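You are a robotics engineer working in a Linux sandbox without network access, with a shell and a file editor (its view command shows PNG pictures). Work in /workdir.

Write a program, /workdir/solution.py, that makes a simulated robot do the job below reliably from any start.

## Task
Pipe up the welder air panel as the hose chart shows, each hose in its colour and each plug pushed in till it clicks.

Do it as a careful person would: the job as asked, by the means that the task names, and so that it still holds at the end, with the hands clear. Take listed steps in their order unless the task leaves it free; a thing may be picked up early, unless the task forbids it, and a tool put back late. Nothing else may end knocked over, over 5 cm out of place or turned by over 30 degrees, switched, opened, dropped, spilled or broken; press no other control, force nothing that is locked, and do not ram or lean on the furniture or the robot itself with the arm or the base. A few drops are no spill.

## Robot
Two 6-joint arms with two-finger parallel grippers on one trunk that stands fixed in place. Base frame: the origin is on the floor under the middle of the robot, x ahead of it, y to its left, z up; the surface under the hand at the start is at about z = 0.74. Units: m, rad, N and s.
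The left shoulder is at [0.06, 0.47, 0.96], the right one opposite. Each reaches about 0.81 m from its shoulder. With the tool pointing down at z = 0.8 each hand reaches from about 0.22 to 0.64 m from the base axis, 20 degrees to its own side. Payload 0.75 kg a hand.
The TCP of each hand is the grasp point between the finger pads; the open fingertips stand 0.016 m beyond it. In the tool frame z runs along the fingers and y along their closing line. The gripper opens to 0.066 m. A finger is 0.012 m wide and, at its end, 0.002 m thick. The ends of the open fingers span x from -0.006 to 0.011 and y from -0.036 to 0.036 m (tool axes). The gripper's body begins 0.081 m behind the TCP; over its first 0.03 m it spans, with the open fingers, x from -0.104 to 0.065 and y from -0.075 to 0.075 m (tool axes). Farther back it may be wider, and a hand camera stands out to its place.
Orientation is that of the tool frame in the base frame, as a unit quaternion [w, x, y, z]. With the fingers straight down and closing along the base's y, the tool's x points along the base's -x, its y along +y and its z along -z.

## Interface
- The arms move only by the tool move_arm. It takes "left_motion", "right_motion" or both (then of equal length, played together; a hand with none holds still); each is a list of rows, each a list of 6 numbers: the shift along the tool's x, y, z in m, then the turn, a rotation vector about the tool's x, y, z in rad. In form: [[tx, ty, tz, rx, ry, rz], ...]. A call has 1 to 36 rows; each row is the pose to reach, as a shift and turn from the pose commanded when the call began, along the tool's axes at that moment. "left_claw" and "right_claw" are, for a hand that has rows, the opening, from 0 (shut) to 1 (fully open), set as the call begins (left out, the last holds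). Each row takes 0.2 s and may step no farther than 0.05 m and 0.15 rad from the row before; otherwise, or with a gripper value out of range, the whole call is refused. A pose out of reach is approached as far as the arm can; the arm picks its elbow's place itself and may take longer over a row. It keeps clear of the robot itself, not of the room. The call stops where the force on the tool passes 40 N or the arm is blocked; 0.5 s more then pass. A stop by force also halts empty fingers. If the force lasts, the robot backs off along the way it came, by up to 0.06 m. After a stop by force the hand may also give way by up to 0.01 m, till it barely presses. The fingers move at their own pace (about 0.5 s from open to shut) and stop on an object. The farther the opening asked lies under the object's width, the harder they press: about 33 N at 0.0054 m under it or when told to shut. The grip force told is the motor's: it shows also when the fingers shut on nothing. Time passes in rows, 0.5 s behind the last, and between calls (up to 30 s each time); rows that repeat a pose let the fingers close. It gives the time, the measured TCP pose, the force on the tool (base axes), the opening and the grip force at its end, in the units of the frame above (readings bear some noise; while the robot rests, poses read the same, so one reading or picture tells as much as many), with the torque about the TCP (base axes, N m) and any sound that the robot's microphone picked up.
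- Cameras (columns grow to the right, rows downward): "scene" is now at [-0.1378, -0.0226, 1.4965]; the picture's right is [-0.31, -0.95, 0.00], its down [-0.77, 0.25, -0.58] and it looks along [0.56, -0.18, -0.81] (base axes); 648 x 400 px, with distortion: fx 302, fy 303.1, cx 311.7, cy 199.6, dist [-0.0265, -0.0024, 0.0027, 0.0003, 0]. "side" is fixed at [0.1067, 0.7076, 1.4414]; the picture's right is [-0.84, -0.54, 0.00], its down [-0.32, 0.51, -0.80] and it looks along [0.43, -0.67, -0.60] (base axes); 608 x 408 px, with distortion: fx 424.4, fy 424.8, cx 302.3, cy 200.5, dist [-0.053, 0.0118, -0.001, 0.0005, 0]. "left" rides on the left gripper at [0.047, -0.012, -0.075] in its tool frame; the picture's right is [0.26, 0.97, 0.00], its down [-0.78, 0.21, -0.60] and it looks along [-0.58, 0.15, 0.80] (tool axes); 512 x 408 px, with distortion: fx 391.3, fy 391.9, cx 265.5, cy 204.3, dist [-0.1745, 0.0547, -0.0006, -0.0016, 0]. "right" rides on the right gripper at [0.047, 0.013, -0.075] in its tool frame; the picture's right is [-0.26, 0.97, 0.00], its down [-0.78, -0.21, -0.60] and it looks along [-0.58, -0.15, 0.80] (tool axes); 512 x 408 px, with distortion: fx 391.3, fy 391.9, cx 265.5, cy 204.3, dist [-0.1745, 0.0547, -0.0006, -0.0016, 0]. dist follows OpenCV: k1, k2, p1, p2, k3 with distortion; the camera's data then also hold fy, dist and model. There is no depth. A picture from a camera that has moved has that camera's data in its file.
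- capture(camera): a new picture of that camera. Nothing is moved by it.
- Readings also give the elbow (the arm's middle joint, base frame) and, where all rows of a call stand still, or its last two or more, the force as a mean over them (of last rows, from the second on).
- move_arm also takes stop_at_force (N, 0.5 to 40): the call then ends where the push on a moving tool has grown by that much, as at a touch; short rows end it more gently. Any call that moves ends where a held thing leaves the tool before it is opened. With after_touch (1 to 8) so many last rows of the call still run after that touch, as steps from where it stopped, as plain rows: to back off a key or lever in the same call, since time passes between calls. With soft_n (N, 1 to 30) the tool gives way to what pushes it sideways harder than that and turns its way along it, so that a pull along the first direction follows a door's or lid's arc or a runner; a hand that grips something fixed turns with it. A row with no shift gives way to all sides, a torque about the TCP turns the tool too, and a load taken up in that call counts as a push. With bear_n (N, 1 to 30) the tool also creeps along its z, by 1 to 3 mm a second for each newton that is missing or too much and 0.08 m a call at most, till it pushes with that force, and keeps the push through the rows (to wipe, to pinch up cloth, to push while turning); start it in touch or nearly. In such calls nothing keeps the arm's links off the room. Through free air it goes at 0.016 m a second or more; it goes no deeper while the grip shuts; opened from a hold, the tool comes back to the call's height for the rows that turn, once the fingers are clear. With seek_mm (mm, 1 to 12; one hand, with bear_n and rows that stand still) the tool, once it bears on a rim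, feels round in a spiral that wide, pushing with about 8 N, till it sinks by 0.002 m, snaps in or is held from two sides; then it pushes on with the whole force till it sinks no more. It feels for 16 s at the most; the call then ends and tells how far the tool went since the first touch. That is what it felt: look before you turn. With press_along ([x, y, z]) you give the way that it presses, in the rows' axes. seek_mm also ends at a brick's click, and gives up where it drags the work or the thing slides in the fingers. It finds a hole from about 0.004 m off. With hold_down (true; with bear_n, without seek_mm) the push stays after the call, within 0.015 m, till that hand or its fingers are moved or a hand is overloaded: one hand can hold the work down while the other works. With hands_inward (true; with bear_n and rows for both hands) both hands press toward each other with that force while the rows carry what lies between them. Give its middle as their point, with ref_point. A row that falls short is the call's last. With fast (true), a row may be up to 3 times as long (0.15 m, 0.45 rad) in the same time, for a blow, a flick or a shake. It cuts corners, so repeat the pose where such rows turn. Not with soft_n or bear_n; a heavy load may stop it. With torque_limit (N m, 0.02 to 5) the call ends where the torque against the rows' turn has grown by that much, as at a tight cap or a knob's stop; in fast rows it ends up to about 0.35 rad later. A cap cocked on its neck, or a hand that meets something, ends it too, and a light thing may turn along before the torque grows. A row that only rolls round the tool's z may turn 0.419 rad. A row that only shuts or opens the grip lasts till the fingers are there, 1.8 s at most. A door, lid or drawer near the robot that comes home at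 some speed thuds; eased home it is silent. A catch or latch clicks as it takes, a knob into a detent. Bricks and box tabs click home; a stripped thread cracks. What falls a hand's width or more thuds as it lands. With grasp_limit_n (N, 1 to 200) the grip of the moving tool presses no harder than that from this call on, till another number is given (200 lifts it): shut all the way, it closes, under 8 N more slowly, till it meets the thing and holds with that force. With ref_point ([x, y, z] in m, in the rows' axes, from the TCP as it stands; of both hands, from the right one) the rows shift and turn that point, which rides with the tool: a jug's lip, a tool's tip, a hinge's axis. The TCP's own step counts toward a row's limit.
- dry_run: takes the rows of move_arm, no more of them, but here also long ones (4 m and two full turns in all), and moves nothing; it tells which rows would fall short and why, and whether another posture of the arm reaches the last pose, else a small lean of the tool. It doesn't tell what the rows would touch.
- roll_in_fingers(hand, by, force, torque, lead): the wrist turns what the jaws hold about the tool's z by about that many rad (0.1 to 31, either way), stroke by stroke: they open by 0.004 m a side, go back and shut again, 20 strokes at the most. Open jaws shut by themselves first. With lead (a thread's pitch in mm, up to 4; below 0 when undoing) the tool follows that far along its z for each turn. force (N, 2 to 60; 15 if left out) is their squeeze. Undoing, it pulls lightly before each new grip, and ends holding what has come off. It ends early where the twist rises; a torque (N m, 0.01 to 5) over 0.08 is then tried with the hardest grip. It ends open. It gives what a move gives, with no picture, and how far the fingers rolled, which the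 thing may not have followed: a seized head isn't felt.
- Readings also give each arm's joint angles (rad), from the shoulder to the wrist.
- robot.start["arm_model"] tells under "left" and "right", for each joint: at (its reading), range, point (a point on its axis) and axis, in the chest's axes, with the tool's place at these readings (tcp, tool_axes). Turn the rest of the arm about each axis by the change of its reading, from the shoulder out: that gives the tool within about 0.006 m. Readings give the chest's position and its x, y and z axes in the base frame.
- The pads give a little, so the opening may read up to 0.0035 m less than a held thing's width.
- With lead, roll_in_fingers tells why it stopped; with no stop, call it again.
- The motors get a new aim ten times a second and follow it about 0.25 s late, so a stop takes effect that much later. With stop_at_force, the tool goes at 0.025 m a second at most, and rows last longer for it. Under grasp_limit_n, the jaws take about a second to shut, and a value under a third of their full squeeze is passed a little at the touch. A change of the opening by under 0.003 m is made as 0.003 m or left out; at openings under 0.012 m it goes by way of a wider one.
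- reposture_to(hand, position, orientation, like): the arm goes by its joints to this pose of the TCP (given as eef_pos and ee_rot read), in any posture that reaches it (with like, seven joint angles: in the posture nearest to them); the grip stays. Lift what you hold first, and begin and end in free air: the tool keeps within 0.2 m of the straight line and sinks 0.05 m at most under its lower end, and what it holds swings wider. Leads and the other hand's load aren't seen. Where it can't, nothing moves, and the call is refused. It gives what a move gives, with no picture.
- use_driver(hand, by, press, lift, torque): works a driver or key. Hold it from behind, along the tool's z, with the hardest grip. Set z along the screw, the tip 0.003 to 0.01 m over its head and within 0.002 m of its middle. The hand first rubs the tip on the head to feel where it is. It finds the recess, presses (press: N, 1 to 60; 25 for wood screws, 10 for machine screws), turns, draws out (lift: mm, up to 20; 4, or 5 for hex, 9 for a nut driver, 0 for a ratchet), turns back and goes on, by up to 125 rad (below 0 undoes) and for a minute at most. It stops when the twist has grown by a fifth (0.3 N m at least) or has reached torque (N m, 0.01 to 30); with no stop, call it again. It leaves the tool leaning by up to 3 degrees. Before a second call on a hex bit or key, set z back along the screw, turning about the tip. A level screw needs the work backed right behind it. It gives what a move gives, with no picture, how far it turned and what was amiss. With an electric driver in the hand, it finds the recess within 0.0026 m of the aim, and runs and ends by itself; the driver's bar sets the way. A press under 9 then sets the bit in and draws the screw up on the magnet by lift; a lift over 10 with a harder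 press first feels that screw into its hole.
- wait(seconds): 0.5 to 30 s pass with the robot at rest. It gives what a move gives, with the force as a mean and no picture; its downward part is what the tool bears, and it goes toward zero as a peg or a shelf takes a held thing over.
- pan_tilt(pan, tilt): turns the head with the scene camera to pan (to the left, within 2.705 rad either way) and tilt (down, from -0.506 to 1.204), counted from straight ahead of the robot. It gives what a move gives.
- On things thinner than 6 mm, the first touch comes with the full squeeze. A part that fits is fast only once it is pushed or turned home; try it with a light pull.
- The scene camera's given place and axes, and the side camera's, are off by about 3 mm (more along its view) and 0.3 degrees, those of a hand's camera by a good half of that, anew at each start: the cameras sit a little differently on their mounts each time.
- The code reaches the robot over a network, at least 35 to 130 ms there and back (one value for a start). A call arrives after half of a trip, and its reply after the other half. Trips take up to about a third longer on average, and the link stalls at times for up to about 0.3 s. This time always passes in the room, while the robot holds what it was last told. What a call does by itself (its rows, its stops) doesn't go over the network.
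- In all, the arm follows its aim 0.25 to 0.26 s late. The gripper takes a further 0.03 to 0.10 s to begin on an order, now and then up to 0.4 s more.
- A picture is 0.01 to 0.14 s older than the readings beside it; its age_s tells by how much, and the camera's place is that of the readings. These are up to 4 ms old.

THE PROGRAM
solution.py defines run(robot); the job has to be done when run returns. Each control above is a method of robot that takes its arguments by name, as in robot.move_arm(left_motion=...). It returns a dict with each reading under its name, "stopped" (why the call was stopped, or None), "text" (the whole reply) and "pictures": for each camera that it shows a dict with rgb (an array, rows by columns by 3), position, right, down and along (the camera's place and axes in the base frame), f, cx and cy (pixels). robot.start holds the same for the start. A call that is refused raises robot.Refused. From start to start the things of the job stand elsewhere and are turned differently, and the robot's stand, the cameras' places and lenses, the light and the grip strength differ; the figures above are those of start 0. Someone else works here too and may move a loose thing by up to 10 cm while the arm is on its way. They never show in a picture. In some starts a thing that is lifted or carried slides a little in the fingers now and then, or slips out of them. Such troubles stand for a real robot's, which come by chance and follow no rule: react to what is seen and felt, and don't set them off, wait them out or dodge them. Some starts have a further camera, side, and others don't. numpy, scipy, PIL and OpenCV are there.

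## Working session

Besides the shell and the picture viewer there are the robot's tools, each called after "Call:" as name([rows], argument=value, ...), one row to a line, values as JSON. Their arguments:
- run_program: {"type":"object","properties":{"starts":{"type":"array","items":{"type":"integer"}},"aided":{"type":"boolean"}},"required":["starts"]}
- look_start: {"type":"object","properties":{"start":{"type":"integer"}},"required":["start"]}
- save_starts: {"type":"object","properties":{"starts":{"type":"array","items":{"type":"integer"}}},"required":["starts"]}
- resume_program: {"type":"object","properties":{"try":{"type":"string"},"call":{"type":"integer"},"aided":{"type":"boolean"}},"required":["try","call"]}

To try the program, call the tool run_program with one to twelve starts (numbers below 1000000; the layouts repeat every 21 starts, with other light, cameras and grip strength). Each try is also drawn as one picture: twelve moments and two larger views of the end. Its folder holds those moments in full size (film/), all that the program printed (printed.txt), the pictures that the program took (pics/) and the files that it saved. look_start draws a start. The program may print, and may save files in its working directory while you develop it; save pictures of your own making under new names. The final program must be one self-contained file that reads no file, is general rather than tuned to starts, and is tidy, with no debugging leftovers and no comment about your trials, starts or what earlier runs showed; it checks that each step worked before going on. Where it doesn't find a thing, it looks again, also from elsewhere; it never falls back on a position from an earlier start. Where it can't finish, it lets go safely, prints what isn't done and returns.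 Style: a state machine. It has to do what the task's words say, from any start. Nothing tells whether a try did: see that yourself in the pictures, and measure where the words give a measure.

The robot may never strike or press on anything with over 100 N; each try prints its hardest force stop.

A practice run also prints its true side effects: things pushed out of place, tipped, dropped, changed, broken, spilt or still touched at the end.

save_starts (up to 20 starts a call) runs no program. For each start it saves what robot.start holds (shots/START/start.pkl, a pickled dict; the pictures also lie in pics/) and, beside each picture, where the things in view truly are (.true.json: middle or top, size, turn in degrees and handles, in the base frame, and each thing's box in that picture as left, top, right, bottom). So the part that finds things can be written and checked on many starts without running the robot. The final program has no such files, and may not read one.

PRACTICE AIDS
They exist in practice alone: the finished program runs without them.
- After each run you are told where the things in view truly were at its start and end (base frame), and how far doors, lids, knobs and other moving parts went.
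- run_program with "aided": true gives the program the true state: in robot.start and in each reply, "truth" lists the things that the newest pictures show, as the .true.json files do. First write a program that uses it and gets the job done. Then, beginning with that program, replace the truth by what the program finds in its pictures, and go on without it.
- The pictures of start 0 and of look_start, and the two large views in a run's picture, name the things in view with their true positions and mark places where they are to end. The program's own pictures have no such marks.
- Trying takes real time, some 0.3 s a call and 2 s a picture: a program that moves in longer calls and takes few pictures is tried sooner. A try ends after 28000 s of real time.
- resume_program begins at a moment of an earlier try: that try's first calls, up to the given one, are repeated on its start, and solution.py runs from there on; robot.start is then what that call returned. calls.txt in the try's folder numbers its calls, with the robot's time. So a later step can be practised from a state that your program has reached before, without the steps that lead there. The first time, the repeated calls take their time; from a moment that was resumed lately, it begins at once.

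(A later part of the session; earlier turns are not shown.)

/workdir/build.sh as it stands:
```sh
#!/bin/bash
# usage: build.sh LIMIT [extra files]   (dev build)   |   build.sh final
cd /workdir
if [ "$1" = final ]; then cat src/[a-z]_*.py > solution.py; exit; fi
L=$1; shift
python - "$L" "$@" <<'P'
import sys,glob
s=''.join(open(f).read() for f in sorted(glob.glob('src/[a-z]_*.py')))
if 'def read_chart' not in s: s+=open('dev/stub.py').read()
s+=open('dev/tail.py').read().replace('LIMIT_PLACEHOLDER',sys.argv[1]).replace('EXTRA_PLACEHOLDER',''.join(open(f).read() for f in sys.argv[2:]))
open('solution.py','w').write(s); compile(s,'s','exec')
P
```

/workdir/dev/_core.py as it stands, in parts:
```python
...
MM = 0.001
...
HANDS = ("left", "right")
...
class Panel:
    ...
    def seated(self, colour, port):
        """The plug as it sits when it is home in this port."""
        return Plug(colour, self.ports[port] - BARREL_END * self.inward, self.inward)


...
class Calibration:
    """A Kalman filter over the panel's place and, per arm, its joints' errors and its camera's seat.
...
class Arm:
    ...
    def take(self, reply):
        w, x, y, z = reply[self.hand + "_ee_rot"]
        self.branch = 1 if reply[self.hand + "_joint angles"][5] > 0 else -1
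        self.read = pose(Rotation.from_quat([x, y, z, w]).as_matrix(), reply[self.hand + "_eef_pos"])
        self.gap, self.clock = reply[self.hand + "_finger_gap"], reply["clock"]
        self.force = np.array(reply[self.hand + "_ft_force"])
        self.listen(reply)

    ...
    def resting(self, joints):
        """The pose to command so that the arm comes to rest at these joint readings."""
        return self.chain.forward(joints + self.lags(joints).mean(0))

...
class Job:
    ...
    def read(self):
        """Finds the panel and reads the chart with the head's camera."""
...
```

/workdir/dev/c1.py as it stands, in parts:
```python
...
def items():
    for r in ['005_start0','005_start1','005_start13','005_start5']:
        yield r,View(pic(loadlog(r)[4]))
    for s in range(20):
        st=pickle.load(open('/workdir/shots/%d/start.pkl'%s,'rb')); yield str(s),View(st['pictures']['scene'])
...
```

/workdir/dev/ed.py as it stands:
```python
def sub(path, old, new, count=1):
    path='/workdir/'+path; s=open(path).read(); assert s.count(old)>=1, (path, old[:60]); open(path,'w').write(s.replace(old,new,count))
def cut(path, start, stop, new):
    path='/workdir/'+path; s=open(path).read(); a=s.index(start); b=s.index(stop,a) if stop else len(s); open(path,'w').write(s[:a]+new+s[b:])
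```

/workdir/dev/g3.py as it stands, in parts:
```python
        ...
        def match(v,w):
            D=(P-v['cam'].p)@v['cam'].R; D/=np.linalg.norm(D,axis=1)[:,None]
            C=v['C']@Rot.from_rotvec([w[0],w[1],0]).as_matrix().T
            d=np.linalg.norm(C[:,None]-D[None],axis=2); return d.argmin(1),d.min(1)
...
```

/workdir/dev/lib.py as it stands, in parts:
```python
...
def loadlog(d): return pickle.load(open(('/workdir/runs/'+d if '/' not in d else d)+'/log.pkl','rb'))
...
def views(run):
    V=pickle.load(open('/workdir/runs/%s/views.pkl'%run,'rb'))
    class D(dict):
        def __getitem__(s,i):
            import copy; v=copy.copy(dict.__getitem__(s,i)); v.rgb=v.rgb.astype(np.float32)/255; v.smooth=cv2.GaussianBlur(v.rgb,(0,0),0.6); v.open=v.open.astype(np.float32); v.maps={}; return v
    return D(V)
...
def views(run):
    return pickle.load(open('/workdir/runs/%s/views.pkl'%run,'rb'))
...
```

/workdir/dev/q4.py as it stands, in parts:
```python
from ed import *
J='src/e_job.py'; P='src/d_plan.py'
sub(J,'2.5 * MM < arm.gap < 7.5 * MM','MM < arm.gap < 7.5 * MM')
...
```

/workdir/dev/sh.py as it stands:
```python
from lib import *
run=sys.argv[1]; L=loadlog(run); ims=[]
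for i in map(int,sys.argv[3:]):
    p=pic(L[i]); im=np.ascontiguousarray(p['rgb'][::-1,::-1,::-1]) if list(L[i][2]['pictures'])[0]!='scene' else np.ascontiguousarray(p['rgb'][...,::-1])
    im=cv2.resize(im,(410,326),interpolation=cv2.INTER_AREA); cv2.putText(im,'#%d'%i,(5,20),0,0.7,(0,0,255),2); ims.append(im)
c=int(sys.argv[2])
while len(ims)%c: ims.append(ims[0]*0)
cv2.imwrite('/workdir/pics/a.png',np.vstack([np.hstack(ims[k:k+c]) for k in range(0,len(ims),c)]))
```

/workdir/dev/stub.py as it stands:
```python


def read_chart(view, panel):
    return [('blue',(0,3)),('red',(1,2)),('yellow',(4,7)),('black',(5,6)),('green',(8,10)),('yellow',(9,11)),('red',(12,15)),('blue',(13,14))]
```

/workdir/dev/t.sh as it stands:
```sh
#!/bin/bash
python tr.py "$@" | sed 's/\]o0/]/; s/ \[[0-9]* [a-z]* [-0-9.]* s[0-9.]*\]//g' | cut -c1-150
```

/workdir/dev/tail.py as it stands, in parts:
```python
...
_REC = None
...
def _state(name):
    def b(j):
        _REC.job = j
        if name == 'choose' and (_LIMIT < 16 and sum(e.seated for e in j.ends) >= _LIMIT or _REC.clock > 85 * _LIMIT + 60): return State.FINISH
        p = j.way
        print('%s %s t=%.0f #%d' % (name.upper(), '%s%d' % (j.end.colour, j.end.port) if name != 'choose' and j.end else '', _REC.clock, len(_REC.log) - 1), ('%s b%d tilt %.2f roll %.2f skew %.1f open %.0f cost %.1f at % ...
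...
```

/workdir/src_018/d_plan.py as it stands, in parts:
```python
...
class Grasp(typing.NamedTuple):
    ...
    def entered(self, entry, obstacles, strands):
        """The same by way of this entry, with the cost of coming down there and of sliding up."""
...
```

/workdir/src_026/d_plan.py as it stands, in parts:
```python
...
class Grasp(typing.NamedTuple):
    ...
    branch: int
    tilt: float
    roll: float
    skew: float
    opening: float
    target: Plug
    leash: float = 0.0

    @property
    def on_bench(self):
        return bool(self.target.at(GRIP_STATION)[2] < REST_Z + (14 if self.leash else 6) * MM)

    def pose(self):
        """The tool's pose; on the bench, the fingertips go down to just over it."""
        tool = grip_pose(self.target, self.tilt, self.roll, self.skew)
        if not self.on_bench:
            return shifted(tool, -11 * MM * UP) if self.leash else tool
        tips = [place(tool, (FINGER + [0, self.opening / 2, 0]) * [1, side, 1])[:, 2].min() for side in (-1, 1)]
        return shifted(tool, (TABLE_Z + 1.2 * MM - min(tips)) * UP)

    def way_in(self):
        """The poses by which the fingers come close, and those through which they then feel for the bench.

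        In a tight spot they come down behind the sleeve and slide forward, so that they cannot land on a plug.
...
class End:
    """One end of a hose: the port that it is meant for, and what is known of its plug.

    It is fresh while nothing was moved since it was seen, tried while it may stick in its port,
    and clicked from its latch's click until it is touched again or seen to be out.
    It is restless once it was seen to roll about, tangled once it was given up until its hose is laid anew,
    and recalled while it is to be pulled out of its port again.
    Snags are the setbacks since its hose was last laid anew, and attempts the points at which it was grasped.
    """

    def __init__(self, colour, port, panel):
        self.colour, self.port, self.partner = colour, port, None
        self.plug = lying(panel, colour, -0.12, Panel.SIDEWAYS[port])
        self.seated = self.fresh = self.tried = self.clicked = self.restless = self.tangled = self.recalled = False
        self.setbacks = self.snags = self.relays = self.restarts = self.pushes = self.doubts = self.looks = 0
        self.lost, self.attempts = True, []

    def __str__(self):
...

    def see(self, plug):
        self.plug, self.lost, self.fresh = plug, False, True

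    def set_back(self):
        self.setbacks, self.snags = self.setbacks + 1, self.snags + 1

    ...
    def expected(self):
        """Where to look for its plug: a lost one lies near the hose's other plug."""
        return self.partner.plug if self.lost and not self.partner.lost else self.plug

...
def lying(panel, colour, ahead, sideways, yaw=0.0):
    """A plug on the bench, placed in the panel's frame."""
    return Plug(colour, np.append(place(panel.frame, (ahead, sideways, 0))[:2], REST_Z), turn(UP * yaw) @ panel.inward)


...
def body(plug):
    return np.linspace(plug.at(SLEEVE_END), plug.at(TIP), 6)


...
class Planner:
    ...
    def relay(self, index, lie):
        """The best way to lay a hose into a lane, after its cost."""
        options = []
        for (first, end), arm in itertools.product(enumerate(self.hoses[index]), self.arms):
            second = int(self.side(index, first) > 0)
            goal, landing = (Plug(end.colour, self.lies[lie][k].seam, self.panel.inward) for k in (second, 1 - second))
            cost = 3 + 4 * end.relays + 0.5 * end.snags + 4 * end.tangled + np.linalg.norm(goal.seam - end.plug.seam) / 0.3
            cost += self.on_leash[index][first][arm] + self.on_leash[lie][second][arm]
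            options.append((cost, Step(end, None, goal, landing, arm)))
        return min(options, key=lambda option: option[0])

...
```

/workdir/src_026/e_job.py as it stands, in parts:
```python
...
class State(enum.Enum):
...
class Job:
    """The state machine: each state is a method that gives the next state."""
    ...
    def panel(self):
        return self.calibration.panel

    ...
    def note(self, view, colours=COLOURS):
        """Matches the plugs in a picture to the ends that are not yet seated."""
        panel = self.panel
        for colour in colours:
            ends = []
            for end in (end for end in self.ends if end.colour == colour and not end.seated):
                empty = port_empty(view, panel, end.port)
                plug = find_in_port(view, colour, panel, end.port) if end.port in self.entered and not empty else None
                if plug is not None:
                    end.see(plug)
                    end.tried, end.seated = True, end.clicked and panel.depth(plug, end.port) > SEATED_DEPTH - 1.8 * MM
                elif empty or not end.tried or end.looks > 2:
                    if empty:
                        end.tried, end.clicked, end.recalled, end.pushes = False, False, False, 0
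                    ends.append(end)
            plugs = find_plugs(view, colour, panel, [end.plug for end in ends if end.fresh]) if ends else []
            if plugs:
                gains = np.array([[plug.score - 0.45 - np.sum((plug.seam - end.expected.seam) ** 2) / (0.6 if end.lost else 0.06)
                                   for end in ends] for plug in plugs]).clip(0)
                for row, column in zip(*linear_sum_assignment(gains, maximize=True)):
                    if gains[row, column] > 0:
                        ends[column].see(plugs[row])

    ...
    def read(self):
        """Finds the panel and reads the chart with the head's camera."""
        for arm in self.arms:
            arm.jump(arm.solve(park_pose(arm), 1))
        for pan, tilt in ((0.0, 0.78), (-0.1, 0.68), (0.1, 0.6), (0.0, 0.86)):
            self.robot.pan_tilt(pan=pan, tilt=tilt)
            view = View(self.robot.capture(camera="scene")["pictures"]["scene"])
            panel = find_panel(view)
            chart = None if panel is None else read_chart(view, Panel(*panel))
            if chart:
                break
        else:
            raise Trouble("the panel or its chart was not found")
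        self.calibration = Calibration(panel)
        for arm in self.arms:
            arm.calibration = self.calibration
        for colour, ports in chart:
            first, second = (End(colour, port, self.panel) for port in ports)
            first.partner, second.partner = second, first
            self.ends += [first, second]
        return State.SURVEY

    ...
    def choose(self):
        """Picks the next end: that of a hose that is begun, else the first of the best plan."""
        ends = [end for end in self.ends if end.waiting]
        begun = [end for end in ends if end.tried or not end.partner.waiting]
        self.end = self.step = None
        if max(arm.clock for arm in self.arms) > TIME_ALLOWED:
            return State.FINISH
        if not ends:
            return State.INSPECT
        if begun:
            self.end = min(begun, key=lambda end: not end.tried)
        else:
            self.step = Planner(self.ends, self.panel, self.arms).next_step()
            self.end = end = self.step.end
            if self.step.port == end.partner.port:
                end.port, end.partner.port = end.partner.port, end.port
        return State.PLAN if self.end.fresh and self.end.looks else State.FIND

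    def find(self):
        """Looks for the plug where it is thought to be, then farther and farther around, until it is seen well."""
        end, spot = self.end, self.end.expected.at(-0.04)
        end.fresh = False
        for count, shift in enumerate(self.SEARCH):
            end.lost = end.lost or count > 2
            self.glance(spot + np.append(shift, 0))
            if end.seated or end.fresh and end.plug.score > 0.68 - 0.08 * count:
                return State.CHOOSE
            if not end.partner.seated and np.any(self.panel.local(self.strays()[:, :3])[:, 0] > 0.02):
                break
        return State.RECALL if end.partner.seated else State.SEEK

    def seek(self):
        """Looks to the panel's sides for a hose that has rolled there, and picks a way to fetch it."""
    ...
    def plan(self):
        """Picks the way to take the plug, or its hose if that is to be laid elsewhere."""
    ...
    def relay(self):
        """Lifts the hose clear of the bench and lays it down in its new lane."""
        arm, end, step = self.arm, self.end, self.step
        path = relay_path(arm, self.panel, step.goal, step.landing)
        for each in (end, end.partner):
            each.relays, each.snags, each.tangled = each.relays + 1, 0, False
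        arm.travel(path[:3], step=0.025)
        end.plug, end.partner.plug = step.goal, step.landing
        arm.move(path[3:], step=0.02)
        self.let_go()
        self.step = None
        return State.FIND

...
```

```bash
cd /workdir/dev; python - <<'E'
from ed import *
sub('src/d_plan.py','''    and recalled while it is to be pulled out of its port again.
''','''    recalled while it is to be pulled out of its port again, and caught if it stayed behind when its hose was laid anew.
''')
sub('src/d_plan.py','''    It is restless once it was seen to roll about, tangled once it was given up until its hose is laid anew,
''','''    It is restless once it was seen to roll about, tangled once it was given up until its hose is laid anew,
''')
sub('src/d_plan.py','''        self.seated = self.fresh = self.tried = self.clicked = self.restless = self.tangled = self.recalled = False
''','''        self.seated = self.fresh = self.tried = self.clicked = False
        self.restless = self.tangled = self.recalled = self.caught = False
''')
sub('src/d_plan.py','''        self.lost, self.attempts = True, []
''','''        self.lost, self.laid, self.attempts = True, False, []
''')
sub('src/d_plan.py','''    def see(self, plug):
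        self.plug, self.lost, self.fresh = plug, False, True
''','''    def see(self, plug):
        if self.laid:
            self.caught = np.linalg.norm(plug.seam - self.plug.seam) > 0.13
        self.plug, self.lost, self.laid, self.fresh = plug, False, False, True
''')
sub('src/d_plan.py','''            cost += self.on_leash[index][first][arm] + self.on_leash[lie][second][arm]
''','''            cost += self.on_leash[index][first][arm] + self.on_leash[lie][second][arm] + 10 * (end.partner.caught > end.caught)
''')
sub('src/e_job.py','''                gains = np.array([[plug.score - 0.45 - np.sum((plug.seam - end.expected.seam) ** 2) / (0.6 if end.lost else 0.06)
                                   for end in ends] for plug in plugs]).clip(0)
''','''                gains = np.array([[end.claim(plug) for end in ends] for plug in plugs]).clip(0)
''')
sub('src/d_plan.py','''    def set_back(self):
''','''    def claim(self, plug):
        """How good its claim to a plug is; a lost end accepts one far away, but leaves to other ends what is theirs."""
        distance = np.linalg.norm(plug.seam - self.expected.seam)
        return plug.score - 0.45 - (0.02 + distance ** 2 / 0.6 if self.lost else distance ** 2 / 0.06)

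    def set_back(self):
''')
sub('src/e_job.py','''        end.plug, end.partner.plug = step.goal, step.landing
''','''        end.plug, end.partner.plug, end.laid, end.partner.laid = step.goal, step.landing, True, True
''')
E
cat > mkres.py <<'E'
from lib import *
import base64,zlib
run,call=sys.argv[1],int(sys.argv[2]); body=sys.argv[3]
L=loadlog(run); V=views(run); st=dict(L[0][2]); st['pictures']={c:dict(p,rgb=np.zeros((8,8,3),np.uint8).tolist()) for c,p in st['pictures'].items()}
st=json.loads(json.dumps(st,default=lambda a:np.asarray(a).tolist()))
d=V[max(i for i in V if i<=call)]
open('/workdir/dev/xr.py','w').write('''
_ST=%r
_init=Job.__init__
def _ini(j,robot):
    now=robot.start; robot.start=_ST; _init(j,robot)
    for a in j.arms: a.take(now); a.aim=a.resting(a.joints)
Job.__init__=_ini
def _read(j):
    _REC.job=j
    j.calibration=Calibration(np.zeros(4)); j.calibration.state=np.array(%r); j.calibration.spread*=0.05
    for a in j.arms: a.calibration=j.calibration
    for colour,ports in (('blue',(0,3)),('red',(1,2)),('yellow',(4,7)),('black',(5,6)),('green',(8,10)),('yellow',(9,11)),('red',(12,15)),('blue',(13,14))):
        a,b=(End(colour,p,j.panel) for p in ports); a.partner,b.partner=b,a; j.ends+=[a,b]
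    E={e.port:e for e in j.ends}; j.arm=j.arms[HANDS.index(%r)]
    for c,p in %r:
        E[p].seated=E[p].clicked=True; E[p].lost=False; E[p].plug=j.panel.seated(c,p); j.entered.add(p)
    def put(p,x,y,yaw=0): E[p].plug=lying(j.panel,E[p].colour,x*MM,y*MM,np.radians(yaw)); E[p].lost=False
%s
Job.read=_read
'''%(st,d['state'].tolist(),d['hand'],[(c,int(p)) for c,p in d['seated']],'\n'.join('    '+l for l in body.split('\n'))))
E
grep -n 'blue \[\|red \[\|black \[\|green \[\|yellow \[' ../runs/028_start126/trace.txt | awk '$1+0<420' | awk '{k=$2; gsub(/\*/,"",k); a[k]=$0} END{for(k in a) print a[k]}' | sort -k2 -n
```

```text
114:       0 blue [-199 262 7]/31/-2 s0.80  
115:      *5 black [-140 353 8]/4/1 s0.90  
167:      *13 blue [-117 -347 7]/-15/0 s0.95  
214:      *14 blue [-104 -402 7]/-55/-1 s0.90  
264:      *12 red [-123 -187 8]/-9/0 s0.96  
312:      *15 red [-34 -146 8]/23/0 s0.99  
357:      *9 yellow [-114 -115 7]/51/1 s1.01  
412:      *11 yellow [-25 -241 8]/22/-2 s0.89  
80:      *1 red [-134 526 8]/13/1 s0.99  
81:       2 red [-121 501 8]/27/2 s0.98  
44:       3 blue [-172 222 8]/34/3 s0.83  
407:       4 yellow [-160 122 8]/34/2 s0.94  
116:       6 black [-144 291 8]/-2/2 s0.81  
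57:       7 yellow [-188 162 8]/34/1 s0.71  
408:       8 green [-88 95 8]/-25/-0 s0.92  
409:       10 green [-107 52 8]/-22/-0 s0.93  
```

```bash
cd /workdir/dev; python mkres.py 028_start126 285 "for p,x,y,w in ((0,-199,262,31),(3,-172,222,34),(5,-140,353,4),(6,-144,291,-2),(1,-134,526,13),(2,-121,501,27),(4,-160,122,34),(7,-188,162,34),(8,-88,95,-25),(10,-107,52,-22),(9,-140,-72,0),(11,-140,-96,0)): put(p,x,y,w)
for p in (9,11): E[p].laid=True; E[p].relays=2; E[p].setbacks=1
j.end=E[9]; j.entered.add(9)
return State.FIND"; cd ..; ./build.sh 6 dev/xr.py
```

```text
(no output)
```

Call:
resume_program(try="028_start126", call=285)

```text
start 126: the program ran to its end; ended at 584 s after 116 calls; force stops 3, the hardest at 40 N; side effects: none; picture: runs/029_start126/film.png
truly, at the start (base frame, m): blue air hose middle [0.273, 0.181, 0.744]; blue hose plug middle [0.351, 0.263, 0.748], turned -56.0 degrees; blue hose plug middle [0.378, 0.223, 0.748], turned -56.0 degrees; red air hose middle [0.315, 0.291, 0.744]; red hose plug middle [0.413, 0.341, 0.748], turned -70.0 degrees; red hose plug middle [0.43, 0.296, 0.748], turned -70.0 degrees; yellow air hose middle [0.285, 0.08, 0.744]; yellow hose plug middle [0.363, 0.162, 0.748], turned -56.0 degrees; yellow hose plug middle [0.39, 0.123, 0.748], turned -56.0 degrees; black air hose middle [0.383, -0.053, 0.744]; black hose plug middle [0.493, -0.024, 0.748], turned -87.0 degrees; black hose plug middle [0.495, -0.072, 0.748], turned -87.0 degrees; green air hose middle [0.356, 0.123, 0.753]; green hose plug middle [0.462, 0.094, 0.748], turned -113.0 degrees; green hose plug middle [0.443, 0.051, 0.748], turned -113.0 degrees; yellow air hose middle [0.395, -0.258, 0.744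]
truly, at the end (base frame, m): blue air hose middle [0.273, 0.181, 0.744]; blue hose plug middle [0.352, 0.262, 0.748], turned -57.0 degrees; blue hose plug middle [0.378, 0.223, 0.748], turned -56.0 degrees; red air hose middle [0.315, 0.486, 0.744]; red hose plug middle [0.416, 0.525, 0.748], turned -78.0 degrees; red hose plug middle [0.429, 0.499, 0.748], turned -65.0 degrees; yellow air hose middle [0.285, 0.083, 0.744]; yellow hose plug middle [0.364, 0.163, 0.748], turned -58.0 degrees; yellow hose plug middle [0.39, 0.124, 0.748], turned -56.0 degrees; black air hose middle [0.298, 0.323, 0.744]; black hose plug middle [0.411, 0.352, 0.748], turned -87.0 degrees; black hose plug middle [0.407, 0.29, 0.748], turned -93.0 degrees; green air hose middle [0.357, 0.124, 0.753]; green hose plug middle [0.463, 0.093, 0.748], turned -115.0 degrees; green hose plug middle [0.443, 0.05, 0.748], turned -113.0 degrees; yellow air hose middle [0.35, -0.162, 0.759]
NOT seated 5 setbacks 5 clock 583 real 221
```

```bash
cd /workdir; grep -v 'move r\|move l\|push tip\|feel err' runs/029_start126/trace.txt | cut -c1-170
```

```text
FIND yellow9 t=420 #0 
    #1 reposture_to  
  #3 look rings [6, 7, 8, 9, 10, 11] 
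       11 yellow [-139 -110 8]/4/2 s0.98  
  #5 look rings [3, 4, 5, 6, 7, 8, 9] 
       4 yellow [-161 122 8]/34/1 s0.95  
       8 green [-89 95 8]/-24/-0 s0.92  
       10 green [-107 51 8]/-23/-1 s0.93  
  #7 look rings [10, 11] 
      NOTE port 9 yellow none
       11 yellow [-139 -110 8]/4/2 s0.98  
  #9 look rings [6, 7, 8, 9, 10, 11] 
       11 yellow [-139 -110 8]/4/2 s0.97  
  #11 look rings [2, 3, 4, 5, 6, 7, 8] 
      NOTE port 9 yellow none
       3 blue [-172 223 8]/33/2 s0.74  
       4 yellow [-161 122 8]/35/1 s0.98  
       7 yellow [-187 162 8]/35/3 s0.94  
       8 green [-88 95 8]/-24/-0 s0.92  
       10 green [-107 51 8]/-23/-0 s0.93  
      *9 yellow [-214 91 8]/46/0 s0.56  
       11 yellow [-139 -110 8]/5/0 s0.75  
CHOOSE  t=436 #11 
FIND yellow11 t=436 #11 
  #13 look rings [7, 8, 9, 10, 11] 
      *11 yellow [-139 -110 8]/4/2 s0.98  
CHOOSE  t=442 #13 
PLAN yellow11 t=442 #13 
APPROACH yellow11 t=442 #13 
  #15 look rings [9, 10, 11] 
      NOTE port 9 yellow none
      *11 yellow [-138 -110 7]/4/1 s0.98  
GRASP yellow11 t=448 #15 r b1 tilt 0.55 roll 0.00 skew 0.0 open 27 cost 0.0 at [-138 -110 7]/4/1 s0.98 land [-71 -41 8]/43/0 s0.00 over 0
    grip gap 14.6 force 32.9
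CARRY yellow11 t=456 #23 
  #25 look rings [11] held [2.0 0.3 -2.8] pitch 0.5 yaw 0.4 s 0.70 tip [-31.7 4.8 5.4]
ALIGN yellow11 t=459 #25 roll 0.00
  #29 look rings [11] held [2.2 0.4 -2.7] pitch -0.8 yaw 0.1 s 0.77 tip [-9.8 0.7 1.5]
INSERT yellow11 t=466 #32 
PUSH yellow11 t=469 #36 
    #38 move_arm  heard: snap
RELEASE yellow11 t=472 #38 
    grip gap 23.8 force 0.1
CHOOSE  t=476 #41 
FIND yellow9 t=476 #41 
  #43 look rings [7, 8, 9, 10] 
       10 green [-106 51 8]/-19/-5 s0.77  
  #45 look rings [3, 4, 5, 6, 7, 8, 9] 
       8 green [-88 94 8]/-26/0 s0.86  
       10 green [-107 51 8]/-22/-0 s0.95  
  #47 look rings [10] 
      NOTE port 9 yellow none
  #49 look rings [6, 7, 8, 9, 10] 
      *9 yellow [-46 -184 8]/-43/-1 s0.56  
CHOOSE  t=488 #49 
PLAN yellow9 t=488 #49 
RECALL yellow9 t=488 #49 
CHOOSE  t=488 #49 
FIND yellow11 t=488 #49 
  #51 look rings [10] 
      NOTE port 9 yellow none
      NOTE port 11 yellow depth -0.1 s0.81
      *11 yellow [-12 -171 50]/1/-1 s0.81  
CHOOSE  t=494 #51 
PLAN yellow11 t=494 #51 
APPROACH yellow11 t=494 #51 
  #53 look rings [10] 
      NOTE port 9 yellow none
      NOTE port 11 yellow depth 0.1 s0.91
      *11 yellow [-12 -171 50]/0/-1 s0.91  
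GRASP yellow11 t=499 #53 r b1 tilt 0.55 roll 0.00 skew 0.0 open 27 cost 0.0 at [-12 -171 50]/0/-1 s0.91 RECALLED
    grip gap 14.3 force 32.8
UNPLUG yellow11 t=505 #59 
    #63 move_arm  heard: pop
SET_DOWN yellow11 t=509 #63 
    grip gap 24.5 force 0.2
    laid [-130 -141 8]/1/0 s0.00
CHOOSE  t=515 #66 
FIND yellow9 t=515 #66 
  #68 look rings [9, 10, 11] 
      NOTE port 9 yellow none
      *9 yellow [-141 -274 8]/-29/1 s0.76  
       11 yellow [-131 -142 7]/-5/1 s0.87  
CHOOSE  t=518 #68 
PLAN yellow9 t=518 #68 
APPROACH yellow9 t=518 #68 
  #70 look rings [] 
      NOTE port 9 yellow none
      NOTE port 11 yellow none
      *9 yellow [-140 -272 8]/-33/-15 s0.83  
CHOOSE  t=524 #71 
PLAN yellow9 t=524 #71 
APPROACH yellow9 t=524 #71 
  #73 look rings [] 
      NOTE port 9 yellow none
      NOTE port 11 yellow none
      *9 yellow [-138 -273 8]/-34/-15 s0.86  
GRASP yellow9 t=527 #73 r b1 tilt 0.00 roll 0.00 skew 0.0 open 27 cost 0.1 at [-138 -273 8]/-34/-15 s0.86 leash 85 land [-140 -48 8]/1/0 s0.00 over 0
    grip gap 3.4 force 32.9
RELAY yellow9 t=535 #81 
    grip gap 23.5 force 0.1
FIND yellow9 t=548 #85 
  #87 look rings [6, 7, 8, 9, 10, 11] 
      *9 yellow [-197 -101 7]/-23/-4 s0.98  
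CHOOSE  t=549 #87 
PLAN yellow11 t=549 #87 
APPROACH yellow11 t=549 #87 
  #89 look rings [11] 
      NOTE port 9 yellow none
      *11 yellow [-197 -102 8]/-23/-5 s0.97  
GRASP yellow11 t=554 #89 r b1 tilt 0.55 roll 0.00 skew 0.0 open 27 cost 0.0 at [-197 -102 8]/-23/-5 s0.97 land [-48 -71 8]/30/0 s0.00 over 0
    grip gap 15.0 force 33.1
CARRY yellow11 t=562 #97 
  #99 look rings [11] held [-0.0 0.3 -2.7] pitch -1.8 yaw -0.3 s 0.75 tip [-30.4 4.0 7.1]
ALIGN yellow11 t=564 #99 roll 0.00
  #103 look rings [11] held [0.9 0.3 -3.9] pitch -1.8 yaw 0.2 s 0.75 tip [-10.6 0.7 2.1]
INSERT yellow11 t=571 #106 
PUSH yellow11 t=574 #110 
    #111 move_arm  heard: snap
RELEASE yellow11 t=576 #111 
    grip gap 23.8 force 0.1
FINISH yellow11 t=580 #114 
Not done: the blue plug for port 1 is not plugged in.
Not done: the blue plug for port 4 is not plugged in.
Not done: the red plug for port 2 is not plugged in.
Not done: the red plug for port 3 is not plugged in.
Not done: the yellow plug for port 5 is not plugged in.
Not done: the yellow plug for port 8 is not plugged in.
Not done: the black plug for port 6 is not plugged in.
Not done: the black plug for port 7 is not plugged in.
Not done: the green plug for port 9 is not plugged in.
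Not done: the green plug for port 11 is not plugged in.
Not done: the yellow plug for port 10 is not plugged in.
    #116 capture scene 
```

```bash
cd /workdir/dev; python sh.py 029_start126 3 11 49 73 87 89 116
```

```text
(no output)
```

View /workdir/pics/a.png

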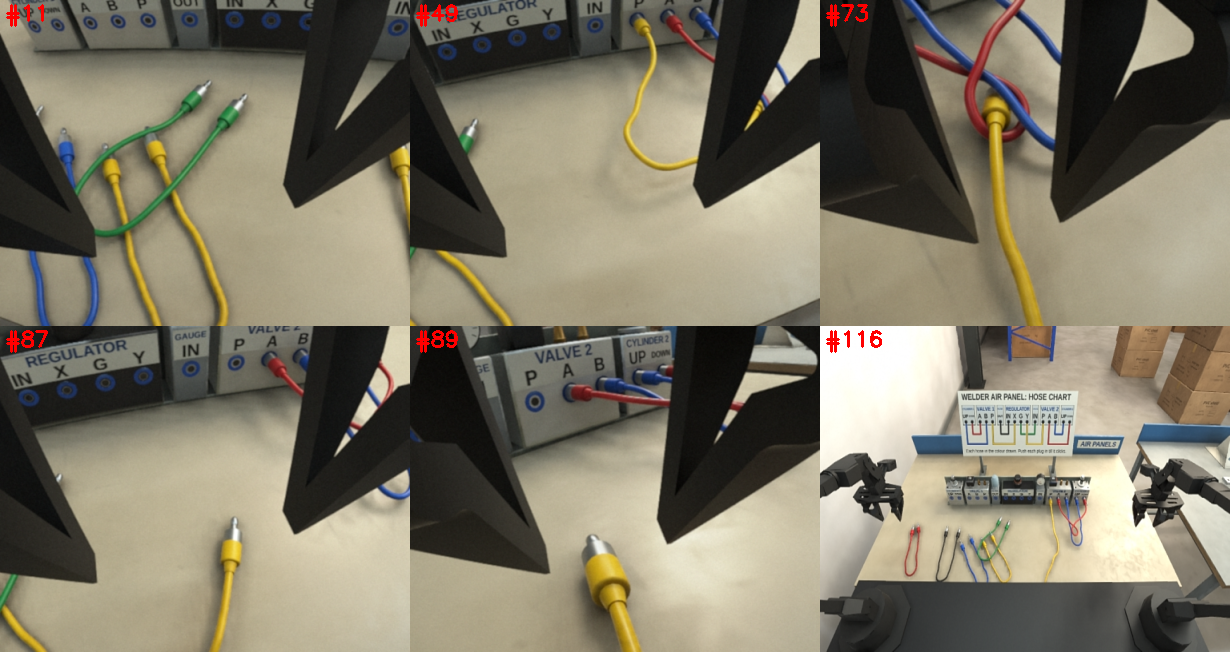

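```bash
cd /workdir/dev; cat > u1.py <<'E'
import re,glob,sys
P={0:3,1:2,4:7,5:6,8:10,9:11,12:15,13:14}; P.update({v:k for k,v in P.items()})
n=m=0
for f in sorted(glob.glob('../runs/02[0268]_start*/trace.txt')):
    L=open(f).read().split('\n')
    for i,l in enumerate(L):
        g=re.match(r'RELAY ([a-z]+)(\d+) t=(\d+)',l)
        if not g: continue
        p=int(g.group(2)); seen={}; looks=0; j=i+1
        while j<len(L) and not L[j].startswith('CHOOSE'):
            s=re.match(r'\s+\*?(\d+) (\w+) (\[.*)',L[j])
            if s and int(s.group(1)) in (p,P[p]): seen[int(s.group(1))]=s.group(3).strip()
            looks+=' look ' in L[j]; j+=1
        n+=1
        if len(seen)<2 or looks>1:
            m+=1; first=None
            for k in range(j,len(L)):
                s=re.match(r'\s+\*?(\d+) (\w+) (\[.*)',L[k])
                if s and int(s.group(1)) in (p,P[p]) and int(s.group(1)) not in seen: first=s.group(3).strip(); break
            print(f.split('/')[2][:3]+f.split('/')[2][9:],g.group(1),p,'t',g.group(3),'looks',looks,list(seen.values()),'LATER',first)
print(n,m)
E
python u1.py | cut -c1-150
```

```text
020100 green 8 t 110 looks 0 [] LATER [-131 -166 8]/-3/1 s0.95
020101 red 12 t 140 looks 2 ['[-141 0 7]/81/1 s1.00', '[-140 -43 8]/44/3 s0.80'] LATER None
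02093 black 5 t 225 looks 2 ['[-146 64 7]/14/1 s0.61'] LATER [-128 27 7]/19/2 s0.76
02096 red 12 t 72 looks 1 ['[-162 -567 8]/-62/0 s0.82'] LATER [-162 -566 8]/-62/1 s0.75
02096 black 6 t 239 looks 1 ['[-134 121 8]/18/2 s0.76'] LATER [-53 209 8]/39/0 s0.95
02096 red 12 t 972 looks 0 [] LATER [-129 -396 8]/106/-0 s1.02
02098 red 12 t 69 looks 2 ['[-144 -323 8]/25/-2 s0.95', '[-109 -425 8]/7/2 s0.98'] LATER None
02098 yellow 4 t 216 looks 1 ['[-136 234 8]/-9/1 s0.99'] LATER [-151 358 8]/73/2 s1.01
02098 red 12 t 256 looks 2 ['[-183 -373 8]/56/-1 s0.99', '[-147 -427 8]/13/1 s0.97'] LATER None
02098 red 15 t 1280 looks 0 [] LATER [-149 -306 8]/7/0 s0.83
02099 red 15 t 62 looks 2 ['[-162 -366 8]/29/0 s1.01', '[-135 -497 8]/-3/1 s1.00'] LATER None
02099 red 12 t 807 looks 2 ['[-154 -372 8]/21/3 s0.98', '[-138 -458 8]/6/2 s0.98'] LATER None
022104 red 12 t 58 looks 1 ['[-134 -514 8]/-11/1 s1.00'] LATER [-142 -364 8]/31/-1 s0.79
022105 yellow 9 t 348 looks 4 ['[-152 -73 8]/30/3 s0.97', '[-152 -73 8]/31/3 s0.97'] LATER None
022105 yellow 9 t 413 looks 4 ['[-150 -127 8]/14/3 s0.97', '[-150 -127 8]/14/2 s0.99'] LATER None
022105 yellow 11 t 475 looks 6 ['[-199 -186 7]/-64/1 s0.96', '[-189 -230 7]/-47/0 s0.98'] LATER None
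022106 red 2 t 499 looks 1 ['[-133 418 7]/1/0 s0.99'] LATER [-161 531 7]/27/-2 s0.95
022108 black 5 t 215 looks 1 ['[-140 188 8]/9/1 s0.91'] LATER [-127 94 8]/-7/0 s0.84
022108 black 5 t 723 looks 0 [] LATER [-76 172 7]/21/2 s0.93
022108 black 5 t 875 looks 0 [] LATER [-100 96 7]/-56/0 s0.94
022108 black 5 t 1017 looks 0 [] LATER [-168 46 8]/-74/-1 s0.84
022108 black 6 t 1265 looks 0 [] LATER [-185 123 7]/-137/1 s0.85
022108 black 5 t 1516 looks 4 ['[-136 81 8]/-73/1 s0.95', '[-136 80 8]/-73/1 s0.75'] LATER None
022110 green 10 t 184 looks 1 ['[-150 -184 8]/-41/0 s0.96'] LATER [-94 -45 8]/-1/0 s0.90
022110 black 5 t 462 looks 1 ['[-168 -2 8]/-73/-17 s0.82'] LATER [-168 -3 8]/-74/-14 s0.85
022110 black 6 t 687 looks 0 [] LATER [-209 15 8]/-87/-2 s0.86
022110 black 6 t 880 looks 0 [] LATER [-179 -2 8]/-61/-4 s0.67
022110 black 6 t 1150 looks 4 ['[-193 18 8]/-66/-15 s0.82', '[-193 19 8]/-65/-15 s0.77'] LATER None
022111 black 6 t 700 looks 0 [] LATER [-113 0 7]/-21/-1 s0.72
022111 black 6 t 737 looks 0 [] LATER [-108 5 8]/1/1 s0.85
022111 black 5 t 772 looks 0 [] LATER [-112 69 8]/-8/1 s0.61
022111 black 6 t 939 looks 4 ['[-141 -16 7]/-5/-0 s0.95', '[-141 -16 8]/-5/0 s0.95'] LATER None
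022111 black 5 t 1086 looks 4 ['[-127 -43 8]/-6/-0 s0.96', '[-127 -43 8]/-6/0 s0.95'] LATER None
026110 green 10 t 180 looks 1 ['[-138 -154 8]/-11/1 s0.98'] LATER [-136 -25 8]/21/-3 s0.92
026114 black 5 t 303 looks 2 ['[-142 -26 7]/2/1 s0.63'] LATER [-142 -26 7]/2/2 s0.60
026117 blue 14 t 1390 looks 2 ['[-194 -262 8]/55/3 s1.00', '[-150 -329 8]/44/3 s0.98'] LATER None
026118 red 15 t 160 looks 1 ['[-128 -515 7]/1/2 s0.98'] LATER [-154 -405 8]/26/0 s0.77
026119 red 12 t 59 looks 1 ['[-140 -499 8]/-24/1 s1.01'] LATER [-158 -317 9]/31/-7 s0.97
026120 red 15 t 58 looks 1 ['[-135 -506 8]/-5/1 s1.00'] LATER [-164 -368 9]/28/-1 s1.00
028122 black 5 t 90 looks 1 ['[-143 280 7]/4/-0 s0.70'] LATER [-143 280 8]/4/-2 s0.72
028123 green 10 t 136 looks 0 [] LATER [-92 -1 8]/18/-1 s0.96
028126 yellow 9 t 408 looks 4 ['[-139 -110 8]/5/3 s0.99', '[-139 -110 8]/5/2 s0.96'] LATER None
028126 yellow 9 t 500 looks 4 ['[-141 -181 8]/-25/1 s0.99', '[-141 -182 8]/-24/-0 s0.69'] LATER None
028126 yellow 9 t 564 looks 4 ['[-130 -139 8]/-14/2 s0.97', '[-130 -139 8]/-14/2 s0.97'] LATER None
028126 yellow 9 t 620 looks 4 ['[-132 -95 8]/3/2 s0.98', '[-132 -95 8]/3/2 s0.95'] LATER None
028126 yellow 9 t 723 looks 4 ['[-153 -62 8]/20/3 s0.98', '[-153 -61 8]/19/2 s0.98'] LATER None
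028126 yellow 11 t 857 looks 4 ['[-134 -81 8]/8/2 s0.97', '[-134 -81 8]/8/2 s0.96'] LATER None
028127 red 15 t 56 looks 1 ['[-136 -504 8]/2/2 s0.98'] LATER [-141 -415 8]/17/-1 s0.91
028128 blue 0 t 444 looks 2 ['[-143 121 7]/16/2 s1.03', '[-190 -14 8]/-61/3 s0.99'] LATER None
028130 green 10 t 134 looks 0 [] LATER [-204 -90 8]/-108/-2 s0.98
028130 green 8 t 246 looks 0 [] LATER [-190 -126 8]/7/1 s0.82
028131 green 10 t 176 looks 1 ['[-142 -184 8]/-24/1 s0.97'] LATER [-135 -17 8]/24/-3 s0.90
335 52
```

```bash
cd /workdir/dev; cat > u2.py <<'E'
import re,glob,sys,numpy as np,collections
R=collections.defaultdict(lambda:[0,0,0])
for f in sorted(glob.glob('../runs/02[0268]_start*/trace.txt')):
    L=open(f).read().split('\n'); D=[]; cur=None
    for i,l in enumerate(L):
        g=re.match(r'([A-Z_]+) ',l)
        if g: cur=g.group(1)
        s=re.match(r'\s+(\*?)(\d+) (\w+) \[(\S+) (\S+) (\S+)\]/(\S+)/(\S+) s(\S+)',l)
        if s: D.append((i,s.group(1),s.group(3),np.array([float(s.group(4)),float(s.group(5))]),float(s.group(9)),cur,float(s.group(6)),float(s.group(7))))
    for d in D:
        if d[4]>=0.72 or d[6]>30 or d[5]!='FIND' or not d[1]: continue
        ok=any(e is not d and e[2]==d[2] and e[4]>0.72 and abs(e[0]-d[0])<400 and np.linalg.norm(e[3]-d[3])<14 and abs(e[7]-d[7])<25 for e in D)
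        R[(d[2]=='black',round(int(d[4]*100+0.5)//3*0.03,2))][ok]+=1
for k in sorted(R): print(k,'unconfirmed',R[k][0],'confirmed',R[k][1])
E
python u2.py
```

```text
(False, 0.54) unconfirmed 2 confirmed 0
(False, 0.57) unconfirmed 5 confirmed 0
(False, 0.6) unconfirmed 2 confirmed 0
(False, 0.66) unconfirmed 0 confirmed 1
(False, 0.69) unconfirmed 0 confirmed 4
(True, 0.6) unconfirmed 3 confirmed 2
(True, 0.63) unconfirmed 2 confirmed 3
(True, 0.66) unconfirmed 2 confirmed 8
(True, 0.69) unconfirmed 3 confirmed 8
```

```bash
cd /workdir/dev; python - <<'E'
from ed import *
sub('src/d_plan.py','''    It is restless once it was seen to roll about, tangled once it was given up until its hose is laid anew,
    recalled while it is to be pulled out of its port again, and caught if it stayed behind when its hose was laid anew.
''','''    It is restless once it was seen to roll about, tangled once it was given up until its hose is laid anew,
    and recalled while it is to be pulled out of its port again.
    It is laid from when its hose was laid anew until it is sought, and caught if it had then stayed behind.
''')
sub('src/d_plan.py','''            cost = 3 + 4 * end.relays + 0.5 * end.snags + 4 * end.tangled + np.linalg.norm(goal.seam - end.plug.seam) / 0.3
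''','''            cost = 3 + 4 * end.relays + 0.5 * end.snags + 4 * end.shunned + np.linalg.norm(goal.seam - end.plug.seam) / 0.3
''')
sub('src/d_plan.py',''' + 10 * (end.partner.caught > end.caught)
''','''
''')
sub('src/d_plan.py','''    @property
    def waiting(self):
''','''    @property
    def shunned(self):
        """Whether its hose is better lifted by the other end: a plug that is caught comes free only by its own."""
        return self.tangled if self.caught == self.partner.caught else self.partner.caught

    @property
    def waiting(self):
''')
sub('src/e_job.py','''        """Picks the next end: that of a hose that is begun, else the first of the best plan."""
        ends = [end for end in self.ends if end.waiting]
        begun = [end for end in ends if end.tried or not end.partner.waiting]
''','''        """Picks the next end: that of a hose that is begun or was just laid anew, else the first of the best plan."""
        ends = [end for end in self.ends if end.waiting]
        begun = [end for end in ends if end.tried or end.laid or not end.partner.waiting]
''')
sub('src/e_job.py','''end.plug.score > 0.68 - 0.08 * count:''','''end.plug.score > (0.62 if count else 0.68):''')
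sub('src/e_job.py','''                break
        return State.RECALL if end.partner.seated else State.SEEK
''','''                break
        end.laid = False
        return State.RECALL if end.partner.seated else State.SEEK
''')
E
grep -n "laid" ../src/*.py | cut -c1-170
```

```text
../src/d_plan.py:264:# The lanes in which a hose may be laid out of the way, how far from the panel its plugs then lie,
../src/d_plan.py:274:    It is restless once it was seen to roll about, tangled once it was given up until its hose is laid anew,
../src/d_plan.py:276:    It is laid from when its hose was laid anew until it is sought, and caught if it had then stayed behind.
../src/d_plan.py:277:    Snags are the setbacks since its hose was last laid anew, and attempts the points at which it was grasped.
../src/d_plan.py:286:        self.lost, self.laid, self.attempts = True, False, []
../src/d_plan.py:292:        if self.laid:
../src/d_plan.py:294:        self.plug, self.lost, self.laid, self.fresh = plug, False, False, True
../src/d_plan.py:399:    """Plans the order of the loose hoses, and which of them are first laid into another lane.
../src/e_job.py:266:        """Picks the next end: that of a hose that is begun or was just laid anew, else the first of the best plan."""
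../src/e_job.py:268:        begun = [end for end in ends if end.tried or end.laid or not end.partner.waiting]
../src/e_job.py:294:        end.laid = False
../src/e_job.py:324:        """Picks the way to take the plug, or its hose if that is to be laid elsewhere."""
../src/e_job.py:456:        """Gives up a second plug that cannot be got at: the first is to come out, so that the hose is laid anew."""
../src/e_job.py:487:        end.plug, end.partner.plug, end.laid, end.partner.laid = step.goal, step.landing, True, True
```

```bash
cd /workdir/dev; python - <<'E'
from ed import *
sub('dev/tail.py','''_REC.clock > 85 * _LIMIT + 60''','''_REC.clock - _REC.log[0][2]['clock'] > 85 * _LIMIT + 60''')
E
cd ..; ./build.sh 6 dev/xr.py
```

```text
(no output)
```

Call:
resume_program(try="028_start126", call=285)

```text
start 126: the program ran to its end; ended at 588 s after 110 calls; force stops 0; side effects: none; picture: runs/030_start126/film.png
truly, at the start (base frame, m): blue air hose middle [0.273, 0.181, 0.744]; blue hose plug middle [0.351, 0.263, 0.748], turned -56.0 degrees; blue hose plug middle [0.378, 0.223, 0.748], turned -56.0 degrees; red air hose middle [0.315, 0.291, 0.744]; red hose plug middle [0.413, 0.341, 0.748], turned -70.0 degrees; red hose plug middle [0.43, 0.296, 0.748], turned -70.0 degrees; yellow air hose middle [0.285, 0.08, 0.744]; yellow hose plug middle [0.363, 0.162, 0.748], turned -56.0 degrees; yellow hose plug middle [0.39, 0.123, 0.748], turned -56.0 degrees; black air hose middle [0.383, -0.053, 0.744]; black hose plug middle [0.493, -0.024, 0.748], turned -87.0 degrees; black hose plug middle [0.495, -0.072, 0.748], turned -87.0 degrees; green air hose middle [0.356, 0.123, 0.753]; green hose plug middle [0.462, 0.094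, 0.748], turned -113.0 degrees; green hose plug middle [0.443, 0.051, 0.748], turned -113.0 degrees; yellow air hose middle [0.395, -0.258, 0.744]
truly, at the end (base frame, m): blue air hose middle [0.273, 0.181, 0.744]; blue hose plug middle [0.352, 0.262, 0.748], turned -57.0 degrees; blue hose plug middle [0.378, 0.223, 0.748], turned -56.0 degrees; red air hose middle [0.315, 0.486, 0.744]; red hose plug middle [0.416, 0.525, 0.748], turned -78.0 degrees; red hose plug middle [0.429, 0.499, 0.748], turned -65.0 degrees; yellow air hose middle [0.287, 0.081, 0.744]; yellow hose plug middle [0.365, 0.164, 0.748], turned -56.0 degrees; yellow hose plug middle [0.391, 0.124, 0.748], turned -54.0 degrees; black air hose middle [0.298, 0.323, 0.744]; black hose plug middle [0.411, 0.352, 0.748], turned -87.0 degrees; black hose plug middle [0.407, 0.29, 0.748], turned -93.0 degrees; green air hose middle [0.358, 0.123, 0.753]; green hose plug middle [0.463, 0.094, 0.748], turned -114.0 degrees; green hose plug middle [0.445, 0.052, 0.748], turned -111.0 degrees; yellow air hose middle [0.443, -0.119, 0.774]
NOT seated 6 setbacks 2 clock 588 real 225
```

```bash
cd /workdir; grep -v 'move r\|move l\|push tip\|feel err\|NOTE\|green\|blue\|Not done\| 4 yellow\| 7 yellow\|CHOOSE\|PLAN\|INSERT\|PUSH\|RELEASE\|ALIGN\|held' runs/030_start126/trace.txt | cut -c1-150
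```

```text
FIND yellow9 t=420 #0 
    #1 reposture_to  
  #3 look rings [6, 7, 8, 9, 10, 11] 
       11 yellow [-139 -110 8]/4/2 s0.96  
  #5 look rings [3, 4, 5, 6, 7, 8, 9] 
  #7 look rings [10, 11] 
       11 yellow [-139 -110 8]/4/1 s0.98  
  #9 look rings [6, 7, 8, 9, 10, 11] 
       11 yellow [-139 -110 8]/4/2 s0.97  
  #11 look rings [2, 3, 4, 5, 6, 7, 8] 
       11 yellow [-140 -110 8]/5/0 s0.74  
  #13 look rings [] 
      *9 yellow [-137 -270 8]/-28/-7 s0.84  
APPROACH yellow9 t=442 #13 
  #15 look rings [] 
      *9 yellow [-136 -272 7]/-30/-8 s0.79  
GRASP yellow9 t=448 #15 r b1 tilt 0.00 roll 0.00 skew 0.0 open 27 cost 0.0 at [-136 -272 7]/-30/-8 s0.79 leash 97 land [-140 -48 8]/1/0 s0.00 over 0
    grip gap 4.1 force 32.9
RELAY yellow9 t=456 #23 
    grip gap 22.8 force 0.1
FIND yellow9 t=468 #27 
  #29 look rings [6, 7, 8, 9, 10, 11] 
      *9 yellow [-265 -169 7]/-107/1 s0.94  
       11 yellow [-147 -90 8]/-4/2 s0.97  
APPROACH yellow9 t=469 #29 
    #31 reposture_to  
  #34 look rings [] 
GRASP yellow9 t=482 #34 l b1 tilt 0.25 roll 0.00 skew 0.0 open 27 cost 0.8 at [-265 -169 7]/-107/1 s0.94 leash 103 land [-140 -8 8]/1/0 s0.00 over 0
    grip gap 5.4 force 33.0
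RELAY yellow9 t=491 #43 
    grip gap 24.1 force 0.0
FIND yellow9 t=504 #47 
  #49 look rings [5, 6, 7, 8, 9, 10] 
      *9 yellow [-140 -52 8]/-14/1 s0.99  
       11 yellow [-159 27 8]/55/-2 s0.99  
APPROACH yellow11 t=506 #49 
  #53 look rings [9, 10, 11] 
      *11 yellow [-139 -53 7]/-14/0 s0.97  
GRASP yellow11 t=519 #53 r b1 tilt 0.55 roll 0.00 skew 0.0 open 27 cost 0.0 at [-139 -53 7]/-14/0 s0.97 land [-71 -41 8]/43/0 s0.00 over 0
    grip gap 14.6 force 33.1
CARRY yellow11 t=526 #61 
    #76 move_arm  heard: snap
    grip gap 24.8 force 0.1
FIND yellow9 t=546 #79 
  #81 look rings [7, 8, 9, 10] 
      *9 yellow [-66 -93 9]/78/-20 s0.99  
APPROACH yellow9 t=548 #81 
  #83 look rings [6, 7, 8, 10] 
      *9 yellow [-70 -90 13]/76/-23 s0.92  
GRASP yellow9 t=555 #83 r b1 tilt 0.65 roll -0.12 skew 0.0 open 27 cost 1.2 at [-70 -90 13]/76/-23 s0.92
    grip gap 14.6 force 32.8
CARRY yellow9 t=561 #89 
    #105 move_arm  heard: snap
    grip gap 24.8 force 0.0
FINISH yellow9 t=584 #108 
    #110 capture scene 
```

```bash
cd /workdir; cp -r src src_030; for s in 126 130; do grep -B14 -A8 thud runs/028_start$s/trace.txt | grep -v 'push tip\|feel err' | cut -c1-165; echo; done; cd dev; ./t.sh 028_start130 | head -12
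```

```text
SET_DOWN green8 t=1428 #892 
    move r [411 10 763] err [-2.7 3.0 4.7] F [-6 -13 11] gap 14.6 q [1.09 0.94 1.19 -0.71 0.90 1.65]
    grip gap 24.1 force 0.1
    move r [367 13 880] err [-2.8 -1.0 -6.1] F [-1 -2 -5] gap 24.5 q [1.16 0.69 1.28 -0.63 1.07 1.58]
    laid [-130 9 8]/1/0 s0.00
CHOOSE  t=1434 #895 
FIND green8 t=1434 #895 
    move r [310 -0 912] err [0.8 -1.2 -3.9] F [-1 0 -6] gap 66.0 q [1.01 0.59 1.22 0.17 1.27 1.00]
  #897 look rings [5, 6, 7, 8, 10] 
      NOTE port 11 yellow none
      *8 green [-185 -11 7]/11/-14 s1.00  
CHOOSE  t=1437 #897 
PLAN green8 t=1437 #897 
APPROACH green8 t=1437 #897 
    #898 move_arm  heard: thud
    move r [300 -470 970] err [-0.1 0.8 -1.0] F [5 -1 -3] gap 66.0 q [-0.04 -0.34 2.23 0.08 1.31 0.06]
    move l [288 -30 903] err [-1.9 3.2 -1.0] F [-6 16 -2] gap 66.0 q [1.17 0.75 0.94 -0.04 1.43 1.48]
    move l [288 -30 798] err [-0.4 0.4 0.5] F [1 -2 4] gap 26.9 q [1.17 0.88 1.06 -0.04 1.18 1.49]
  #901 look rings [] 
      NOTE port 8 green none
       10 green [-92 105 7]/30/-1 s0.81  
      *8 green [-68 9 8]/9/0 s0.80  
    move l [288 -30 873] err [-0.7 -0.2 -3.2] F [-2 1 -6] gap 26.9 q [1.17 0.80 0.97 -0.03 1.36 1.48]

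GRASP green8 t=238 #100 l b1 tilt 0.00 roll 0.00 skew 0.0 open 17 cost 2.6 at [-205 -85 8]/-112/-1 s0.94 leash 61 land [-140 -192 8]/0/0 s0.00 over 0
    move l [388 58 773] err [-1.5 -0.6 0.1] F [0 0 3] gap 17.5 q [0.91 0.84 1.23 -0.02 1.09 -2.15]
    grip gap 4.6 force 32.7
RELAY green8 t=246 #108 
    move l [356 -42 1028] err [-1.0 -0.7 -3.7] F [-6 12 -4] gap 4.2 q [1.06 0.52 1.01 -0.01 1.16 1.04]
relay, green plug for port 9: the pose is out of reach
RECOVER green8 t=255 #110 
SET_DOWN green8 t=255 #110 
    #111 move_arm  heard: thud
    grip gap 24.1 force 0.0
    move l [352 -39 1033] err [-0.5 1.5 -2.9] F [5 -10 0] gap 24.1 q [1.06 0.50 1.02 -0.01 1.18 1.03]
CHOOSE  t=258 #112 
FIND green10 t=258 #112 
    move l [299 -61 911] err [-0.1 -1.8 0.7] F [-4 9 -1] gap 65.8 q [1.11 0.68 1.08 0.13 1.14 1.04]
  #114 look rings [8, 9, 10, 11, 12, 13, 14] 
       9 yellow [-134 -229 8]/0/2 s0.95  
       11 yellow [-134 -278 8]/1/2 s0.96  


red12 t=52 #23 r 0.00 c0.0 at [-118 -149 7]/3/0 s0.96 leash 97 >[-140 -488 8] g4.9
blue0 t=91 #44 l 0.00 c0.0 at [-105 225 8]/9/1 s1.00 leash 97 >[-140 72 8] g4.6
green10 t=126 #62 l 0.00 c2.6 at [-77 157 8]/1/1 s0.96 leash 43 >[-140 -192 8] g4.6
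 !t=134 #62 relay: the pose is out of reach
 SET_DOWN green10 t=140 #71
green8 t=188 #85 l 0.00 o17 c6.3 at [-204 -90 8]/-108/-2 s0.98 leash 121 >[-140 -192 8]
 !t=188 #85 grasp: the fingers were held up
green8 t=238 #100 l 0.00 o17 c2.6 at [-205 -85 8]/-112/-1 s0.94 leash 61 >[-140 -192 8] g4.6
 !t=246 #100 relay: the pose is out of reach
 SET_DOWN green8 t=255 #110 <#111   heard: thud>
yellow4 t=277 #120 l 0.00 c0.0 at [-177 157 7]/-13/-0 s0.96 leash 97 >[-140 -112 8] g4.9
```

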